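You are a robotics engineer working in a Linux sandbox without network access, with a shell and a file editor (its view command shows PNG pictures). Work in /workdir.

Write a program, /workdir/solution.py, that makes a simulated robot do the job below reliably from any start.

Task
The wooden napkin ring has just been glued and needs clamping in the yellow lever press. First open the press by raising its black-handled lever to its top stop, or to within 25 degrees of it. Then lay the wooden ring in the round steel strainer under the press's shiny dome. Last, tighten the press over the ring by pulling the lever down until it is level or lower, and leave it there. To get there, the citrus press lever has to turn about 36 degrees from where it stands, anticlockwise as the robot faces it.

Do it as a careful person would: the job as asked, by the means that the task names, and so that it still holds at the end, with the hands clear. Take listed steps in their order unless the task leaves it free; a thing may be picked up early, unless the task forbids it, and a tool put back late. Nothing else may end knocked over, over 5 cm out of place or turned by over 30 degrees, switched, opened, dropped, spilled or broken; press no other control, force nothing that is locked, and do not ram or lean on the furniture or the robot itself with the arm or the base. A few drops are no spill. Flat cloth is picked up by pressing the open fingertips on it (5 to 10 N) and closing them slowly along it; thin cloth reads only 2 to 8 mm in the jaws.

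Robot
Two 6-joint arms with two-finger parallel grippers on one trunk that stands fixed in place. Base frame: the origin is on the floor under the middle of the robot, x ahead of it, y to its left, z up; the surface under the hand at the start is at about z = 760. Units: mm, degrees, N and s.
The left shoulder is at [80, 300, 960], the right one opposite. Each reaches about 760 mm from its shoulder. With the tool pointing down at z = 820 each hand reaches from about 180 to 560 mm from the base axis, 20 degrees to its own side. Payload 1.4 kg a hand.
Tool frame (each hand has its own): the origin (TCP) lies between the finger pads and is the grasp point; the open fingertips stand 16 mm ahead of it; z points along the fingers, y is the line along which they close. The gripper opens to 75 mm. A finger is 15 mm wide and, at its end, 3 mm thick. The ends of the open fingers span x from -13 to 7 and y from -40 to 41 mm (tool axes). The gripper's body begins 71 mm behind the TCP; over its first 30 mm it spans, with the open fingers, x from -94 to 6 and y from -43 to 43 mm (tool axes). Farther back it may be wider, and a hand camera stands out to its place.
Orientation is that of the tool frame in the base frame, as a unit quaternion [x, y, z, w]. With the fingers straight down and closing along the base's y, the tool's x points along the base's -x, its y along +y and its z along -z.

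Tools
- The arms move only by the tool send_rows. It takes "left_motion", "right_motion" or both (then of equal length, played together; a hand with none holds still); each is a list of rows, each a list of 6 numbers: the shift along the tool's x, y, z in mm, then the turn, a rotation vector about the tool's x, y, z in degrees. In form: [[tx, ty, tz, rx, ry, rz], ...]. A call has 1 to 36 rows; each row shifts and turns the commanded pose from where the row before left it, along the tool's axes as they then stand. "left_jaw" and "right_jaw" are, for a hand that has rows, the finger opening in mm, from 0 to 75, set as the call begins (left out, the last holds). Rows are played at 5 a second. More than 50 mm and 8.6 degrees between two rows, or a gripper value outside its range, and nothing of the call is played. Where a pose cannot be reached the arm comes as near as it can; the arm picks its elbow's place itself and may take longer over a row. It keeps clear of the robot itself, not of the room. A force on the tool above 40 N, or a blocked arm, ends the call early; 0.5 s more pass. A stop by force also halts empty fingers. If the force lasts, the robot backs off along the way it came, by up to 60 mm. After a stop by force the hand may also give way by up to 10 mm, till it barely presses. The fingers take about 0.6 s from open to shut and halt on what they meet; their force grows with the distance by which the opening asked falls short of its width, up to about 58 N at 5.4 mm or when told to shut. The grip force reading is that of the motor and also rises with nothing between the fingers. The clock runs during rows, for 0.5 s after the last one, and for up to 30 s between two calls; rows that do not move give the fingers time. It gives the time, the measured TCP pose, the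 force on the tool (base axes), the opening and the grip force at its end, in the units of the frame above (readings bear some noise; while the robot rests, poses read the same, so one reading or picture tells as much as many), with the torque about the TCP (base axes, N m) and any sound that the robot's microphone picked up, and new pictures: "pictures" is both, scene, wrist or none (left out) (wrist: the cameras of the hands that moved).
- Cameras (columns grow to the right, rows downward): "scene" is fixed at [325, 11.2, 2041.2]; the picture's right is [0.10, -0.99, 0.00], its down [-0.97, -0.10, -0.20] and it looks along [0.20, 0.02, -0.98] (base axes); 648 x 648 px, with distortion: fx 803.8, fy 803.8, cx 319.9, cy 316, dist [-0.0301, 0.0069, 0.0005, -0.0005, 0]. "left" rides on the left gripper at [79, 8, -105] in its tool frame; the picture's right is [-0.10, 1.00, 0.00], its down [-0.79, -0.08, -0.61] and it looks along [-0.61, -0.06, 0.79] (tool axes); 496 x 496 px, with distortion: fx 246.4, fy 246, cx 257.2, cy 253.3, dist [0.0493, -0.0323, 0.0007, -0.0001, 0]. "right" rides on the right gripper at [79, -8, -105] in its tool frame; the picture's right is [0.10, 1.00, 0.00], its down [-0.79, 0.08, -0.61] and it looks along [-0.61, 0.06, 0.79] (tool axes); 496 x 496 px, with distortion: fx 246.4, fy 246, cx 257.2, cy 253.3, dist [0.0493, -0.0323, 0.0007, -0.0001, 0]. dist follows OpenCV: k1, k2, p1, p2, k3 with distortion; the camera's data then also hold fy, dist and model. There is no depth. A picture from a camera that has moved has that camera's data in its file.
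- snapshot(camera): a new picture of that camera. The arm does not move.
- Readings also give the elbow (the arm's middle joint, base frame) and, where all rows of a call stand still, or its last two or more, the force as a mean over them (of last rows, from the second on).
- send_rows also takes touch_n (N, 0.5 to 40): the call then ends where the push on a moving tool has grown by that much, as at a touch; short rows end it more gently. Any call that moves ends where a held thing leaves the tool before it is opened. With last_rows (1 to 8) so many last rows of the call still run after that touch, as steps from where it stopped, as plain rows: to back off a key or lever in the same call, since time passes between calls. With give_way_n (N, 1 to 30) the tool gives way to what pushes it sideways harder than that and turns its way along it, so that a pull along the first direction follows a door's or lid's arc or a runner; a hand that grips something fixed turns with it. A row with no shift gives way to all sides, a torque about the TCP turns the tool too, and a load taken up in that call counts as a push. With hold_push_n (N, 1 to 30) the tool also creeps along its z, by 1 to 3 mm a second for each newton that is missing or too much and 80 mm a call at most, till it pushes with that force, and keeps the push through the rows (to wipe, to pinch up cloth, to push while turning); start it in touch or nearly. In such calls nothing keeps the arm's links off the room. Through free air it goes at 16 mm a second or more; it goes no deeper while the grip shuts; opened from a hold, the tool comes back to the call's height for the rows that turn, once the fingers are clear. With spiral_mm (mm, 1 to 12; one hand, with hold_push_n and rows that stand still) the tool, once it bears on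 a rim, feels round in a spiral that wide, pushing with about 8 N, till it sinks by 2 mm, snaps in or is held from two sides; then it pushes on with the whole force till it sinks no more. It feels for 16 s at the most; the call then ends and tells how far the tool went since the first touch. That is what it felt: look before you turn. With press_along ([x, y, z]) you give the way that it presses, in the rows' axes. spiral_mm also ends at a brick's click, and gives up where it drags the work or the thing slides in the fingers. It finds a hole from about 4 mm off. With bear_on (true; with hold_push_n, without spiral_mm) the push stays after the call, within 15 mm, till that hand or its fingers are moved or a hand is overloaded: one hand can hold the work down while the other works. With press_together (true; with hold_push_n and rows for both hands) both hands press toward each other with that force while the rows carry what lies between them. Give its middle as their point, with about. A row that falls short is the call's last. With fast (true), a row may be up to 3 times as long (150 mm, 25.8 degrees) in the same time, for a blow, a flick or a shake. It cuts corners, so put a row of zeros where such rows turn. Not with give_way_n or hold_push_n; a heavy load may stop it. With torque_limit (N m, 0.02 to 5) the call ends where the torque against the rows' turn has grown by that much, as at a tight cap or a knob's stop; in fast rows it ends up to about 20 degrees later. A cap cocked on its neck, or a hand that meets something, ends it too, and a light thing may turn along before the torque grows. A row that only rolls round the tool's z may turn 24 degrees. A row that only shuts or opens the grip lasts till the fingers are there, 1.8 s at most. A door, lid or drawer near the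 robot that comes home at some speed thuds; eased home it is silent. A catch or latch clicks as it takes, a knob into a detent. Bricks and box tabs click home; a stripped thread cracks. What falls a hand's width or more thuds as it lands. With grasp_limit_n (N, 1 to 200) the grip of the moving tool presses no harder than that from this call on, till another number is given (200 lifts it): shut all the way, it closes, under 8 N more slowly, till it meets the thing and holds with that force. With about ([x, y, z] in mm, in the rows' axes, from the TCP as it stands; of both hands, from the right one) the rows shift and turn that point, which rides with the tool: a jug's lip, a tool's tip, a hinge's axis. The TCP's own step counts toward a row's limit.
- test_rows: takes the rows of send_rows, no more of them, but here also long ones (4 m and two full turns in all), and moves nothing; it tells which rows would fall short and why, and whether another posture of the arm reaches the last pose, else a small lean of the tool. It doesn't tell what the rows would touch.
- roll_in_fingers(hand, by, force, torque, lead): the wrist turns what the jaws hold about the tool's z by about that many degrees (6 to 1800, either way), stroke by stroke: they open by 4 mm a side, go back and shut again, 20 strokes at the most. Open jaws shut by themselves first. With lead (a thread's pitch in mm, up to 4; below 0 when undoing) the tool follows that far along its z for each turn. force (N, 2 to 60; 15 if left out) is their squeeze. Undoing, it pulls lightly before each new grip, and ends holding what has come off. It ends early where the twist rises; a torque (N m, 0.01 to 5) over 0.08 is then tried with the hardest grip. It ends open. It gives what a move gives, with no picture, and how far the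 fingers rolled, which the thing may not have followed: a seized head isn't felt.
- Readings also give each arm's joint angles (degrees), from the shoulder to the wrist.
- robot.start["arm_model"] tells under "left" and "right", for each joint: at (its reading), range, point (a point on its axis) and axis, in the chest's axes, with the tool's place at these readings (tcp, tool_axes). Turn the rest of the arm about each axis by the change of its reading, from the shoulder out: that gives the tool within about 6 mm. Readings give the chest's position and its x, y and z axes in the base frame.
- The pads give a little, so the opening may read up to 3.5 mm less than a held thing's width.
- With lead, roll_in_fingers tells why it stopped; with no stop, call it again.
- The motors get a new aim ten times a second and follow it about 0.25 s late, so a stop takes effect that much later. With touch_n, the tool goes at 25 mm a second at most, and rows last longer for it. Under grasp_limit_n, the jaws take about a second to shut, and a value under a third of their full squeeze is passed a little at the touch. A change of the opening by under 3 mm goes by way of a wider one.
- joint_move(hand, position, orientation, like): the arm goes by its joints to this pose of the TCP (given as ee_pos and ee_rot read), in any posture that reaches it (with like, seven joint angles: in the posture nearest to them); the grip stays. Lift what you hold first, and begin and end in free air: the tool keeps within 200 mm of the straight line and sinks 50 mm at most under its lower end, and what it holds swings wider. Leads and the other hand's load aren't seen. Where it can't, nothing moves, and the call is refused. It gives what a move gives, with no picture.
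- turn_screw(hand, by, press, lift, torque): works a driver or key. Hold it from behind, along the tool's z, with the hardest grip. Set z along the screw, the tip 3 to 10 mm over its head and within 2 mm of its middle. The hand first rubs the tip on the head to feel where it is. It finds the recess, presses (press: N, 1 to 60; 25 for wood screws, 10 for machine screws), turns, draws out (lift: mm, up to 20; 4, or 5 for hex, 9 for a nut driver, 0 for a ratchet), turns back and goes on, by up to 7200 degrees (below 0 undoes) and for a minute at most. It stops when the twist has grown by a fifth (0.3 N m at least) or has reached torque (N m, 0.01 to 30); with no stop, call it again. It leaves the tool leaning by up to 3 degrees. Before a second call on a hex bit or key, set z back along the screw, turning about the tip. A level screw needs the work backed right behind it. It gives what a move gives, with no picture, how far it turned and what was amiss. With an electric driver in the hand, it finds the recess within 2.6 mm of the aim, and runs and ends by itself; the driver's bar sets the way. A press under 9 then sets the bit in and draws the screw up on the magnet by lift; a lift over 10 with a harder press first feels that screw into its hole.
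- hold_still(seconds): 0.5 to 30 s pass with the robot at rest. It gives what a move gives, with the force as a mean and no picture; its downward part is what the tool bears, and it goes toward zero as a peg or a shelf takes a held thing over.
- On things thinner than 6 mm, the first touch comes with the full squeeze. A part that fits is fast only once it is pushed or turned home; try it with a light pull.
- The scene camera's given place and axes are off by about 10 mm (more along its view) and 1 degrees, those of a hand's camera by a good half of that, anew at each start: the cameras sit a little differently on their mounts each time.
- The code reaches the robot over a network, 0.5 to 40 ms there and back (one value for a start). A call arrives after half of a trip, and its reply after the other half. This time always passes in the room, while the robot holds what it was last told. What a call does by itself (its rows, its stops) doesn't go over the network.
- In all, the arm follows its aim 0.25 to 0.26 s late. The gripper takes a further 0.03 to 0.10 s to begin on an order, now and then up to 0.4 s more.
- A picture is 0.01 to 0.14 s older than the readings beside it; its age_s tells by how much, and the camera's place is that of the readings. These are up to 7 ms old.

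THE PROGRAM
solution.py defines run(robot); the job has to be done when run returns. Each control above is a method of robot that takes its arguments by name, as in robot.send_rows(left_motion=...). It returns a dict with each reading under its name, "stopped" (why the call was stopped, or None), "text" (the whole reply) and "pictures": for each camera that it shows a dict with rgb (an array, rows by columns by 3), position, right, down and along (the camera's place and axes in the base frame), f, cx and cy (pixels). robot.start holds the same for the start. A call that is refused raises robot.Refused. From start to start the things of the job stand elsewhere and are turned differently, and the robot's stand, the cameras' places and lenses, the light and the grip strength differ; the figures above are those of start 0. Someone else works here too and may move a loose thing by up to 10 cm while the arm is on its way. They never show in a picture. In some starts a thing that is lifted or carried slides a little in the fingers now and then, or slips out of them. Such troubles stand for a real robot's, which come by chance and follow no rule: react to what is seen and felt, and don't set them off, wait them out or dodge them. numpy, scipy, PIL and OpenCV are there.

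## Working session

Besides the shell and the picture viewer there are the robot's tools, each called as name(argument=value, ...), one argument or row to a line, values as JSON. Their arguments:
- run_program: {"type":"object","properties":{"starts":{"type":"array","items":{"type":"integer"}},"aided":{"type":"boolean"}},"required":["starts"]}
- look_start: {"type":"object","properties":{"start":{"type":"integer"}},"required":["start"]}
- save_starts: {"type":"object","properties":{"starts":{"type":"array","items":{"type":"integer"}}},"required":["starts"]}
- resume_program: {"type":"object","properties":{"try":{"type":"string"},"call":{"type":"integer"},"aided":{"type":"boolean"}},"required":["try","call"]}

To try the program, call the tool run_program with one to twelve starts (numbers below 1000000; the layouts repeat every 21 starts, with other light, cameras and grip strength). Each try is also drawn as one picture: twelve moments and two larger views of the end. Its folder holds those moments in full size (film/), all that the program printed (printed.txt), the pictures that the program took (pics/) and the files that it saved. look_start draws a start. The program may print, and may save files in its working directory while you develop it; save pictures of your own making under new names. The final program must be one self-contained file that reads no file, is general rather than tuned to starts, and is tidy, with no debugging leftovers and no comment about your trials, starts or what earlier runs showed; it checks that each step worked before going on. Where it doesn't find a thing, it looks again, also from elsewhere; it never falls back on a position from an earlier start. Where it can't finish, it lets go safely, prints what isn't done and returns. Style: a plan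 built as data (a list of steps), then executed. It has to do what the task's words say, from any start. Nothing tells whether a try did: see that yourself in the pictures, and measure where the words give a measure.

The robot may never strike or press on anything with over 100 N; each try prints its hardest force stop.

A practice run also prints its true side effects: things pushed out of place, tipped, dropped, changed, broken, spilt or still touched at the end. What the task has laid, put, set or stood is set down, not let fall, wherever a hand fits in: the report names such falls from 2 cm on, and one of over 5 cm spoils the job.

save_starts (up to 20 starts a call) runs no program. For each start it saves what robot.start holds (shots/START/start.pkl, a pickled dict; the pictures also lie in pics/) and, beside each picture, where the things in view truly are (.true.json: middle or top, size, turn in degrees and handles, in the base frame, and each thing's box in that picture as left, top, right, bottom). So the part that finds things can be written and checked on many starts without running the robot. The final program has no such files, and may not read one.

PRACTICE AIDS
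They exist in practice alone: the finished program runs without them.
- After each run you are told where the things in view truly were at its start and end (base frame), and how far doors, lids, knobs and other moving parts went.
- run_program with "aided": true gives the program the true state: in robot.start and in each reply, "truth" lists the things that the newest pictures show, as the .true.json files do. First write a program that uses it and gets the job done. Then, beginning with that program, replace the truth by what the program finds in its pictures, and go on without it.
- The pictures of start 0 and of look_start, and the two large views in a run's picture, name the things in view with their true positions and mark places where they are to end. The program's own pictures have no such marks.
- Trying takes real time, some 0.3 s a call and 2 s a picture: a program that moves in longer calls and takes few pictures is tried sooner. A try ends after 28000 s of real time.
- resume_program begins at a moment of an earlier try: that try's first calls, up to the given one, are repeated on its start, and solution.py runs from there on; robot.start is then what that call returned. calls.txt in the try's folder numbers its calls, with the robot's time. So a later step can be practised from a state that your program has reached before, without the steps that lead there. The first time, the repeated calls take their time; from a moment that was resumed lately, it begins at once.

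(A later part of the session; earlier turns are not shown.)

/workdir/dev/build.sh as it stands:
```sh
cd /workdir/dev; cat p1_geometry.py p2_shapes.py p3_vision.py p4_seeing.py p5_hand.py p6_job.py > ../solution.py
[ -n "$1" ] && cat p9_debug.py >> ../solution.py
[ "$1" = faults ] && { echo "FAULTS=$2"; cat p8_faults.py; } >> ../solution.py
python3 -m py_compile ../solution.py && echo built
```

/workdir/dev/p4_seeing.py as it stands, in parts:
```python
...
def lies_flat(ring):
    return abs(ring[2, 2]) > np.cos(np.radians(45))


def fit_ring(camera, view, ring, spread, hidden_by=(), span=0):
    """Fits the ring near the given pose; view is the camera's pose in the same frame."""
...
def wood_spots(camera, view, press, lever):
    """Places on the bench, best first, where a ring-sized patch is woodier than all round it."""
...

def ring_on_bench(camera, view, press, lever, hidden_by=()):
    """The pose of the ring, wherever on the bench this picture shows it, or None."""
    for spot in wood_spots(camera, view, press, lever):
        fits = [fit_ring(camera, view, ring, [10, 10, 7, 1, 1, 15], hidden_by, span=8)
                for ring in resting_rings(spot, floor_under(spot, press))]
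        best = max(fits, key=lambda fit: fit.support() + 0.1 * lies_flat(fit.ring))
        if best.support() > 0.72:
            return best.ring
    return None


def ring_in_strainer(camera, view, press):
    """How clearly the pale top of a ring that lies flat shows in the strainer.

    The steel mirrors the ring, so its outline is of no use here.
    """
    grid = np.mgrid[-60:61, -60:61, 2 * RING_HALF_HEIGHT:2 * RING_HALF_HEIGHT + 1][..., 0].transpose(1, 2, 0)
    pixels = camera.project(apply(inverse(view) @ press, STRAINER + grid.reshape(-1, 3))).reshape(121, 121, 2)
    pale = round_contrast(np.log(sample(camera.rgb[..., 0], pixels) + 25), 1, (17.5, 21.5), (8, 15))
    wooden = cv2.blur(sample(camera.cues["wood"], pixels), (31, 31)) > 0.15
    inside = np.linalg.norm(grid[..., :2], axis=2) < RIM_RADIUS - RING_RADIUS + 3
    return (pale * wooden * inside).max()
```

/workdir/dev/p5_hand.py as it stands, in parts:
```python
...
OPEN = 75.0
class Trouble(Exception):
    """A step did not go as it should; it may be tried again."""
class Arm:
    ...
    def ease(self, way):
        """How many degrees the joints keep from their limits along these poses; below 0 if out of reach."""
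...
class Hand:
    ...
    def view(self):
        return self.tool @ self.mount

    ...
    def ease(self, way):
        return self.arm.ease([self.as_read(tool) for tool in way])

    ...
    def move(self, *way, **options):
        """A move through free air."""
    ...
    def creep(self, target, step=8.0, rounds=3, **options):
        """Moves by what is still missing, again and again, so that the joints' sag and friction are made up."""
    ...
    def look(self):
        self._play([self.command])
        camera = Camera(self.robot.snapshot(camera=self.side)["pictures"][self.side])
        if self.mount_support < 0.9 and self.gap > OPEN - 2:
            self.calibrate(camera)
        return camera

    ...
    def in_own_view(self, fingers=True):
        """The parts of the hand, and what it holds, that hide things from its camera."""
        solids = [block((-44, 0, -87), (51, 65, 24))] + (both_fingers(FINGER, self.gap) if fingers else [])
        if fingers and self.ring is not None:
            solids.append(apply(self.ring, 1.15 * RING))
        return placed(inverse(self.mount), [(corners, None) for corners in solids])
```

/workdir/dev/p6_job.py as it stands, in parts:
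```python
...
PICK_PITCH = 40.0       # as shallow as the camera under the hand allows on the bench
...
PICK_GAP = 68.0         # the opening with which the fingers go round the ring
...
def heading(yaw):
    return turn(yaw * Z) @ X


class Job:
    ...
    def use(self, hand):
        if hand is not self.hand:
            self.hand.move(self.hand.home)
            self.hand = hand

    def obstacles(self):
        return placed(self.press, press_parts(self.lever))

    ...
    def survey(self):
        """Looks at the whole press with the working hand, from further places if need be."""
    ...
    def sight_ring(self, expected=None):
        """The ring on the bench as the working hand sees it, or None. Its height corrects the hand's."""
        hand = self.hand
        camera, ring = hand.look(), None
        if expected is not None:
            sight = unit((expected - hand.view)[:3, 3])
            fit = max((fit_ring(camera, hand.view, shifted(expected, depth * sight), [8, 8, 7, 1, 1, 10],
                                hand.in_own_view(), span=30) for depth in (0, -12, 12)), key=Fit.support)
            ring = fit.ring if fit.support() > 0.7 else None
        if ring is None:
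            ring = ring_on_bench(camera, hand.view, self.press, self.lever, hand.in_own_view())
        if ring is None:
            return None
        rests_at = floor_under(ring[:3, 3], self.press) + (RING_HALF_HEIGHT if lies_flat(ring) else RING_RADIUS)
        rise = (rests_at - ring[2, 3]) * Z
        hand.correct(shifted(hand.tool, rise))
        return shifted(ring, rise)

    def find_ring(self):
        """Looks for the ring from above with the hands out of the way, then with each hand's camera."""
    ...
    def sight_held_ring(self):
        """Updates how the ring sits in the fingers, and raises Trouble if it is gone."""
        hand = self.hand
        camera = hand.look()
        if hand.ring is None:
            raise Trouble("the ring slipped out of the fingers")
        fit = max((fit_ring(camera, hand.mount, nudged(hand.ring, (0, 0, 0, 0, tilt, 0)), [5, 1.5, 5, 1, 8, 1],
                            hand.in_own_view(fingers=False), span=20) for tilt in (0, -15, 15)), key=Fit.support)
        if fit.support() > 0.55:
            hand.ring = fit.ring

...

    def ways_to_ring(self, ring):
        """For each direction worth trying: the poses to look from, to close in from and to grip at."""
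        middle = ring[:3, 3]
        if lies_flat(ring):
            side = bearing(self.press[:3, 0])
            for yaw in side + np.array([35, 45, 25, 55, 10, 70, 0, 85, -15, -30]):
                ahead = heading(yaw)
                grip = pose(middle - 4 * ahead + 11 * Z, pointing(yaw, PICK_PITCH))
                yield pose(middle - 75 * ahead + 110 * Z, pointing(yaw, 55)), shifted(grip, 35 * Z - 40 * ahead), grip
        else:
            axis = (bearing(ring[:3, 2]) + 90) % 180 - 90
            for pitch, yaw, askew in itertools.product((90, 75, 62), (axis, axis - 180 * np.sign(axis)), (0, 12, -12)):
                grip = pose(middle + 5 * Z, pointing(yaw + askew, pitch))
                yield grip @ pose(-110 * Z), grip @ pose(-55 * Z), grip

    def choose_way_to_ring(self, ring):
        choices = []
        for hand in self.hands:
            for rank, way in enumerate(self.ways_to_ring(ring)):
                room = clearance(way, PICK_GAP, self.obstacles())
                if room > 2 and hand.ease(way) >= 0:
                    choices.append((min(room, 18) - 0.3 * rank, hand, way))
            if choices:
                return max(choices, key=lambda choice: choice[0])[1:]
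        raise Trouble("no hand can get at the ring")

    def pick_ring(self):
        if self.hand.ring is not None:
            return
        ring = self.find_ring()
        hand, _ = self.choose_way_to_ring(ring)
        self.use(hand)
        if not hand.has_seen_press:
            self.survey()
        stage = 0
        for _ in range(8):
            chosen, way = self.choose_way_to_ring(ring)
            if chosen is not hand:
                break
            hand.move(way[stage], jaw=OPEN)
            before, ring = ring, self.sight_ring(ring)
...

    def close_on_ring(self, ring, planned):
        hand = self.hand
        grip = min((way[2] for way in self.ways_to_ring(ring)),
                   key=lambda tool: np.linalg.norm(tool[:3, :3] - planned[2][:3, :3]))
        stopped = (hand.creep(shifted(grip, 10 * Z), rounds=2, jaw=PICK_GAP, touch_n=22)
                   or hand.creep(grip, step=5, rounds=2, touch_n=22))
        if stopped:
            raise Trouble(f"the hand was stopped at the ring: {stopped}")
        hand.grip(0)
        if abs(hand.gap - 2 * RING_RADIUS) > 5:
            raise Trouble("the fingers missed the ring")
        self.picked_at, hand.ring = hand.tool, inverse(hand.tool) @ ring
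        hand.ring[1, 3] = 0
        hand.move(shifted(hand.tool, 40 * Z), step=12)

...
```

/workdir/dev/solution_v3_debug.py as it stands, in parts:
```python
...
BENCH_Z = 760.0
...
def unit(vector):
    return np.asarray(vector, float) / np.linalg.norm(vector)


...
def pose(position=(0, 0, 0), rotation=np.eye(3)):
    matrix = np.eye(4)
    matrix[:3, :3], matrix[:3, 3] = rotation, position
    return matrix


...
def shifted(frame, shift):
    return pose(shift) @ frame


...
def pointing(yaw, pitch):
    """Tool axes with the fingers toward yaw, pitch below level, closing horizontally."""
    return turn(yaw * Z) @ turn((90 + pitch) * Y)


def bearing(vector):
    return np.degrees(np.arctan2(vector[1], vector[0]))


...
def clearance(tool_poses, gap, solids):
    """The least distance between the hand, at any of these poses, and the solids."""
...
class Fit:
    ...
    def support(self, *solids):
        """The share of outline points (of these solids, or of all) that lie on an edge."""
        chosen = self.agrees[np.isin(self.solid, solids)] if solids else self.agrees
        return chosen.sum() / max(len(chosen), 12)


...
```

```bash
cd /workdir/dev && python3 - <<'EOF'
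def rep(a,b):
    global s
    assert s.count(a)==1,(s.count(a),a)
    s=s.replace(a,b)
s=open('p4_seeing.py').read()
a=s.index('def ring_on_bench'); b=s.index('def ring_in_strainer')
s=s[:a]+'''def ring_on_bench(camera, view, press, lever, hidden_by=(), expected=None):
    """The pose of the ring near the expected place, or wherever else on the bench this picture shows it, or None."""
    spots = [] if expected is None else [(expected, 30)]
    for spot, span in spots + [(spot, 8) for spot in wood_spots(camera, view, press, lever)]:
        sight = unit(spot - view[:3, 3])
        fits = [fit_ring(camera, view, shifted(ring, depth * sight), [9, 9, 7, 1, 1, 15], hidden_by, span)
                for ring in resting_rings(spot, floor_under(spot, press)) for depth in (0, -12, 12)]
        best = max(fits, key=lambda fit: fit.support() + 0.1 * lies_flat(fit.ring))
        if best.support() > 0.72:
            return best.ring
    return None


'''+s[b:]
open('p4_seeing.py','w').write(s)
s=open('p6_job.py').read()
a=s.index('        camera, ring = hand.look(), None'); b=s.index('        if ring is None:\n            return None\n        rests_at')
s=s[:a]+'''        camera = hand.look()
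        ring = ring_on_bench(camera, hand.view, self.press, self.lever, hand.in_own_view(), expected)
'''+s[b:]
a=s.index('    def ways_to_ring'); b=s.index('    def close_on_ring')
s=s[:a]+'''    def ways_to_ring(self, ring):
        """For each direction worth trying: the poses to look from and to close in from, and then the pose
        to grip a flat ring at, or the two between which the fingertips tip over a ring on its side."""
        middle = ring[:3, 3]
        outward = ring[:3, 2] * np.sign(ring[:3, 2] @ (middle - self.press[:3, 3]))
        for yaw in bearing(self.press[:3, 0]) + np.array([35, 45, 25, 55, 10, 70, 0, 85, -15, -30]):
            ahead = heading(yaw)
            looking = pose(middle - 75 * ahead + 110 * Z, pointing(yaw, 55))
            if lies_flat(ring):
                grip = pose(middle - 4 * ahead + 11 * Z, pointing(yaw, PICK_PITCH))
                yield looking, shifted(grip, 35 * Z - 40 * ahead), grip
                continue
            at_top = pose(middle + 11 * Z, pointing(yaw, 55)) @ pose(-16 * Z)
            for push in (outward, -outward):
                if floor_under(middle + 60 * push, self.press) == BENCH_Z:
                    start = shifted(at_top, -38 * push)
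                    yield looking, shifted(start, 40 * Z), start, shifted(at_top, 22 * push)

    def choose_way_to_ring(self, ring):
        choices, gap = [], PICK_GAP if lies_flat(ring) else 0
        for hand in self.hands:
            for rank, way in enumerate(self.ways_to_ring(ring)):
                room = min(clearance(way[:1], OPEN, self.obstacles()), clearance(way[1:], gap, self.obstacles()))
                if room > 2 and hand.ease(way) >= 0:
                    choices.append((min(room, 18) - 0.3 * rank, hand, way))
            if choices:
                return max(choices, key=lambda choice: choice[0])[1:]
        raise Trouble("no hand can get at the ring")

    def pick_ring(self):
        """Closes in on the ring, looking from afar and from near, and follows it if it has been moved."""
        if self.hand.ring is not None:
            return
        ring = self.find_ring()
        hand, _ = self.choose_way_to_ring(ring)
        self.use(hand)
        if not hand.has_seen_press:
            self.survey()
        near = False
        for _ in range(10):
            chosen, way = self.choose_way_to_ring(ring)
            if chosen is not hand:
                break
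            hand.move(way[1] if near else way[0], jaw=OPEN)
            before, ring = ring, self.sight_ring(ring[:3, 3])
            if ring is None:
                break
            if np.linalg.norm(ring[:3, 3] - before[:3, 3]) > 20 or lies_flat(ring) != lies_flat(before):
                hand.move(way[0])
                near = False
            elif not lies_flat(ring):
                self.tip_ring_flat(ring)
            elif near:
                return self.close_on_ring(ring, way)
            else:
                near = True
        raise Trouble("the ring is not where it was seen")

    def tip_ring_flat(self, ring):
        hand, (looking, above, start, end) = self.choose_way_to_ring(ring)
        hand.grip(0)
        hand.move(looking, above)
        stopped = hand.creep(start, rounds=2, touch_n=22) or hand.creep(end, step=5, rounds=1, touch_n=22)
        if stopped:
            raise Trouble(f"the hand was stopped at the ring: {stopped}")
        hand.move(shifted(end, 40 * Z))

'''+s[b:]
open('p6_job.py','w').write(s)
EOF
sed -n '/def sight_ring/,/def find_ring/p' p6_job.py; bash build.sh faults "{342:'P',392:'P',489:'S',527:'S',481:'E'}"
```

```text
    def sight_ring(self, expected=None):
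        """The ring on the bench as the working hand sees it, or None. Its height corrects the hand's."""
        hand = self.hand
        camera = hand.look()
        ring = ring_on_bench(camera, hand.view, self.press, self.lever, hand.in_own_view(), expected)
        if ring is None:
            return None
        rests_at = floor_under(ring[:3, 3], self.press) + (RING_HALF_HEIGHT if lies_flat(ring) else RING_RADIUS)
        rise = (rests_at - ring[2, 3]) * Z
        hand.correct(shifted(hand.tool, rise))
        return shifted(ring, rise)

    def find_ring(self):
built
```

run_program(
  starts=[9,18,2,3],
  aided=true,
)

```text
start 9: the program ran to its end; ended at 165 s after 118 calls; force stops 0; side effects: napkin ring n0 on the floor; picture: runs/018_start9/film.png
truly, at the start (base frame, mm): citrus press lever middle [547.0, 74.0, 1202.0], turned to 46.3 degrees (shut 0.0, open 100.0); napkin ring middle [342.0, -59.0, 774.0], turned 82.0 degrees; press strainer top [507.0, 65.0, 906.0], turned 0.0 degrees; shop towel middle [407.0, 323.0, 769.0], its own corners [[449.0, 344.0, 761.0], [467.0, 425.0, 762.0], [295.0, 351.0, 748.0], [344.0, 232.0, 762.0]], 60% lying open; citrus press middle [507.0, 100.0, 952.0], turned 0.0 degrees; press cup middle [507.0, 94.0, 1001.0], slid to 51.0 (shut 0.0, open 110.0); axial fan middle [670.0, -330.0, 930.0], turned -180.0 degrees; gray battery pack middle [500.0, 550.0, 789.0], turned -95.0 degrees; hose clamp middle [607.0, -127.0, 766.0], turned 90.0 degrees; axial fan dial middle [670.0, -330.0, 1109.0], turned to 0.0 degrees (shut 0.0, open 90.0); teal battery pack middle [490.0, 700.0, 789.0], turned -95.0 degrees
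truly, at the end (base frame, mm): citrus press lever middle [552.0, 169.0, 1249.0], turned to 0.0 degrees (shut 0.0, open 100.0); napkin ring middle [248.0, -189.0, 20.0], turned -7.0 degrees; press strainer top [516.0, 68.0, 906.0], turned 2.0 degrees; shop towel middle [407.0, 323.0, 769.0], its own corners [[449.0, 344.0, 761.0], [467.0, 425.0, 762.0], [295.0, 351.0, 748.0], [344.0, 232.0, 762.0]], 60% lying open; gray battery pack middle [500.0, 550.0, 789.0], turned -95.0 degrees; press cup middle [515.0, 97.0, 1052.0], slid to 0.0 (shut 0.0, open 110.0); citrus press middle [514.0, 103.0, 952.0], turned 2.0 degrees; axial fan dial middle [670.0, -330.0, 1109.0], turned to 0.0 degrees (shut 0.0, open 90.0); teal battery pack middle [490.0, 700.0, 789.0], turned -95.0 degrees; fan rotor middle [670.0, -320.0, 935.0], turned to 0.0 degrees (shut 0.0, open 360.0); axial fan middle [670.0, -330.0, 930.0], turned -180.0 degrees
truly, parts that move: citrus press lever turns from 0 (shut) to 100 (open) degrees: 46.3 at the start, -0 to 46.3 on the way, 0 at the end; press cup slides from 0 (shut) to 110 (open) mm: 51 at the start, -0 to 51 on the way, 0 at the end; axial fan dial turns from 0 (shut) to 90 (open) degrees: 0 at the start, 0 to 0 on the way, 0 at the end; fan rotor turns from 0 (shut) to 360 (open) degrees: 0 at the start, 0 to 0 on the way, 0 at the end
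done: move the hands out of the way
done: find the press
done: raise the lever to its top stop
done: pick up the ring
DROP P
trouble with 'lay the ring in the strainer': the right hand was stopped: dropped on purpose
not yet: lay the ring in the strainer
trouble with 'pick up the ring': the ring is not where it was seen
not yet: pick up the ring
trouble with 'pick up the ring': no hand can get at the ring
not yet: pick up the ring
trouble with 'pick up the ring': no hand can get at the ring
not yet: pick up the ring
trouble with 'pick up the ring': no hand can get at the ring
not yet: pick up the ring
trouble with 'pick up the ring': no hand can get at the ring
not yet: pick up the ring
trouble with 'pick up the ring': no hand can get at the ring
not yet: pick up the ring
not done: pick up the ring; lay the ring in the strainer; pull the lever down to level or lower; move the hands clear

start 18: the program ran to its end; ended at 183 s after 122 calls; force stops 0; side effects: none; picture: runs/018_start18/film.png
truly, at the start (base frame, mm): citrus press lever middle [499.0, -76.0, 1202.0], turned to 46.3 degrees (shut 0.0, open 100.0); napkin ring middle [392.0, -287.0, 774.0], turned -172.0 degrees; shop towel middle [457.0, 173.0, 769.0], its own corners [[499.0, 194.0, 761.0], [517.0, 275.0, 762.0], [345.0, 201.0, 748.0], [394.0, 82.0, 762.0]], 60% lying open; hose clamp middle [559.0, -277.0, 766.0], turned 90.0 degrees; gray battery pack middle [550.0, 400.0, 789.0], turned -95.0 degrees; citrus press middle [459.0, -50.0, 952.0], turned 0.0 degrees; press cup middle [459.0, -56.0, 1001.0], slid to 51.0 (shut 0.0, open 110.0); teal battery pack middle [540.0, 550.0, 789.0], turned -95.0 degrees; fan rotor middle [720.0, -470.0, 935.0], turned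 to 0.0 degrees (shut 0.0, open 360.0); axial fan middle [720.0, -480.0, 930.0], turned -180.0 degrees; axial fan dial middle [720.0, -480.0, 1109.0], turned to 0.0 degrees (shut 0.0, open 90.0)
truly, at the end (base frame, mm): citrus press lever middle [499.0, -105.0, 1116.0], turned to 87.4 degrees (shut 0.0, open 100.0); napkin ring middle [460.0, -98.0, 920.0], turned 81.0 degrees; press strainer top [459.0, -85.0, 906.0], turned 0.0 degrees; gray battery pack middle [550.0, 400.0, 789.0], turned -95.0 degrees; teal battery pack middle [540.0, 550.0, 789.0], turned -95.0 degrees; shop towel middle [457.0, 173.0, 769.0], its own corners [[499.0, 194.0, 761.0], [517.0, 275.0, 762.0], [345.0, 201.0, 748.0], [394.0, 82.0, 762.0]], 60% lying open; press cup middle [459.0, -56.0, 956.0], slid to 96.1 (shut 0.0, open 110.0); hose clamp middle [559.0, -277.0, 766.0], turned 90.0 degrees
truly, parts that move: citrus press lever turns from 0 (shut) to 100 (open) degrees: 46.3 at the start, -0 to 87.4 on the way, 87.4 at the end; press cup slides from 0 (shut) to 110 (open) mm: 51 at the start, -0 to 96.2 on the way, 96.1 at the end; fan rotor turns from 0 (shut) to 360 (open) degrees: 0 at the start, 0 to 0 on the way, 0 at the end; axial fan dial turns from 0 (shut) to 90 (open) degrees: 0 at the start, 0 to 0 on the way, 0 at the end
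done: move the hands out of the way
done: find the press
done: raise the lever to its top stop
done: pick up the ring
DROP P
trouble with 'lay the ring in the strainer': the right hand was stopped: dropped on purpose
not yet: lay the ring in the strainer
done: pick up the ring
done: lay the ring in the strainer
done: pull the lever down to level or lower
done: move the hands clear

start 2: the program ran to its end; ended at 202 s after 141 calls; force stops 0; side effects: none; picture: runs/018_start2/film.png
truly, at the start (base frame, mm): citrus press lever middle [622.0, -26.0, 1202.0], turned to 46.3 degrees (shut 0.0, open 100.0); napkin ring middle [527.0, -280.0, 774.0], turned -149.0 degrees; press strainer top [582.0, -35.0, 906.0], turned 0.0 degrees; shop towel middle [507.0, 223.0, 769.0], its own corners [[549.0, 244.0, 761.0], [567.0, 325.0, 762.0], [395.0, 251.0, 748.0], [444.0, 132.0, 762.0]], 60% lying open; gray battery pack middle [600.0, 450.0, 789.0], turned -95.0 degrees; hose clamp middle [682.0, -227.0, 766.0], turned 90.0 degrees; citrus press middle [582.0, 0.0, 952.0], turned 0.0 degrees; press cup middle [582.0, -6.0, 1001.0], slid to 51.0 (shut 0.0, open 110.0); teal battery pack middle [590.0, 600.0, 789.0], turned -95.0 degrees; fan rotor middle [770.0, -420.0, 935.0], turned to 0.0 degrees (shut 0.0, open 360.0); axial fan middle [770.0, -430.0, 930.0], turned -180.0 degrees
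truly, at the end (base frame, mm): citrus press lever middle [622.0, 65.0, 1249.0], turned to 0.0 degrees (shut 0.0, open 100.0); napkin ring middle [180.0, -52.0, 66.0], turned -150.0 degrees; press strainer top [582.0, -35.0, 906.0], turned 0.0 degrees; shop towel middle [507.0, 223.0, 769.0], its own corners [[549.0, 244.0, 761.0], [567.0, 325.0, 762.0], [395.0, 251.0, 748.0], [444.0, 132.0, 762.0]], 60% lying open
truly, parts that move: citrus press lever turns from 0 (shut) to 100 (open) degrees: 46.3 at the start, -0 to 46.3 on the way, 0 at the end; press cup slides from 0 (shut) to 110 (open) mm: 51 at the start, -0 to 51 on the way, 0 at the end; fan rotor turns from 0 (shut) to 360 (open) degrees: 0 at the start, 0 to 0 on the way, 0 at the end; axial fan dial turns from 0 (shut) to 90 (open) degrees: 0 at the start, 0 to 0 on the way, 0 at the end
done: move the hands out of the way
done: find the press
done: raise the lever to its top stop
done: pick up the ring
DROP S
trouble with 'lay the ring in the strainer': the right hand was stopped: dropped on purpose
not yet: lay the ring in the strainer
trouble with 'pick up the ring': no hand can get at the ring
not yet: pick up the ring
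trouble with 'pick up the ring': no hand can get at the ring
not yet: pick up the ring
trouble with 'pick up the ring': no hand can get at the ring
not yet: pick up the ring
trouble with 'pick up the ring': no hand can get at the ring
not yet: pick up the ring
trouble with 'pick up the ring': no hand can get at the ring
not yet: pick up the ring
trouble with 'pick up the ring': no hand can get at the ring
not yet: pick up the ring
not done: pick up the ring; lay the ring in the strainer; pull the lever down to level or lower; move the hands clear

start 3: the program ran to its end; ended at 139 s after 99 calls; force stops 0; side effects: napkin ring n0 was dropped, not set down; picture: runs/018_start3/film.png
truly, at the start (base frame, mm): citrus press lever middle [590.0, -22.0, 1202.0], turned to 46.3 degrees (shut 0.0, open 100.0); napkin ring middle [481.0, -202.0, 774.0], turned -160.0 degrees; press strainer top [550.0, -31.0, 906.0], turned 0.0 degrees; shop towel middle [507.0, 273.0, 769.0], its own corners [[549.0, 294.0, 761.0], [567.0, 375.0, 762.0], [395.0, 301.0, 748.0], [444.0, 182.0, 762.0]], 60% lying open; hose clamp middle [650.0, -223.0, 766.0], turned 90.0 degrees; gray battery pack middle [600.0, 500.0, 789.0], turned -95.0 degrees; citrus press middle [550.0, 4.0, 952.0], turned 0.0 degrees; press cup middle [550.0, -2.0, 1001.0], slid to 51.0 (shut 0.0, open 110.0); fan rotor middle [770.0, -370.0, 935.0], turned to 0.0 degrees (shut 0.0, open 360.0); axial fan middle [770.0, -380.0, 930.0], turned -180.0 degrees; teal battery pack middle [590.0, 650.0, 789.0], turned -95.0 degrees
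truly, at the end (base frame, mm): citrus press lever middle [590.0, 69.0, 1249.0], turned to 0.0 degrees (shut 0.0, open 100.0); napkin ring middle [781.0, -18.0, 780.0], turned 99.0 degrees; press strainer top [550.0, -31.0, 906.0], turned 0.0 degrees; shop towel middle [507.0, 273.0, 769.0], its own corners [[549.0, 294.0, 761.0], [567.0, 375.0, 762.0], [395.0, 301.0, 748.0], [444.0, 182.0, 762.0]], 60% lying open; gray battery pack middle [600.0, 500.0, 789.0], turned -95.0 degrees
truly, parts that move: citrus press lever turns from 0 (shut) to 100 (open) degrees: 46.3 at the start, -0 to 46.3 on the way, 0 at the end; press cup slides from 0 (shut) to 110 (open) mm: 51 at the start, -0 to 51 on the way, 0 at the end; fan rotor turns from 0 (shut) to 360 (open) degrees: 0 at the start, 0 to 0 on the way, 0 at the end; axial fan dial turns from 0 (shut) to 90 (open) degrees: 0 at the start, 0 to 0 on the way, 0 at the end
done: move the hands out of the way
done: find the press
done: raise the lever to its top stop
done: pick up the ring
DROP E
trouble with 'lay the ring in the strainer': the hand was stopped on the way into the strainer: dropped on purpose
not yet: lay the ring in the strainer
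trouble with 'pick up the ring': no hand can get at the ring
not yet: pick up the ring
trouble with 'pick up the ring': no hand can get at the ring
not yet: pick up the ring
trouble with 'pick up the ring': no hand can get at the ring
not yet: pick up the ring
trouble with 'pick up the ring': no hand can get at the ring
not yet: pick up the ring
trouble with 'pick up the ring': no hand can get at the ring
not yet: pick up the ring
trouble with 'pick up the ring': no hand can get at the ring
not yet: pick up the ring
not done: pick up the ring; lay the ring in the strainer; pull the lever down to level or lower; move the hands clear
```

```bash
cd /workdir/dev && ls; wc -l p*.py; ls ../runs | tail -30
```

```text
base.py
build.sh
dv.py
e1.py
e2.py
e3.py
kin.py
lg.sh
model.py
mont.py
p1_geometry.py
p2_shapes.py
p3_vision.py
p4_seeing.py
p5_hand.py
p6_job.py
p8_faults.py
p9_debug.py
solution_v1_debug.py
solution_v2_debug.py
solution_v3_debug.py
summ.py
t1.py
t10.py
t11.py
t12.py
t13.py
t14.py
t15.py
t16.py
t2.py
t3.py
t4.py
t5.py
t6.py
t7.py
t8.py
t9.py
zoom.py
   78 p1_geometry.py
   60 p2_shapes.py
  173 p3_vision.py
  121 p4_seeing.py
  184 p5_hand.py
  491 p6_job.py
   25 p8_faults.py
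   49 p9_debug.py
 1181 total
013_start29
013_start33
013_start35
013_start37
014_start27
014_start35
014_start39
014_start44
014_start54
014_start56
015_start31
015_start35
015_start44
015_start65
015_start75
015_start77
016_start0
016_start1
016_start2
016_start3
016_start6
016_start9
017_start0
017_start18
017_start2
017_start9
018_start18
018_start2
018_start3
018_start9
```

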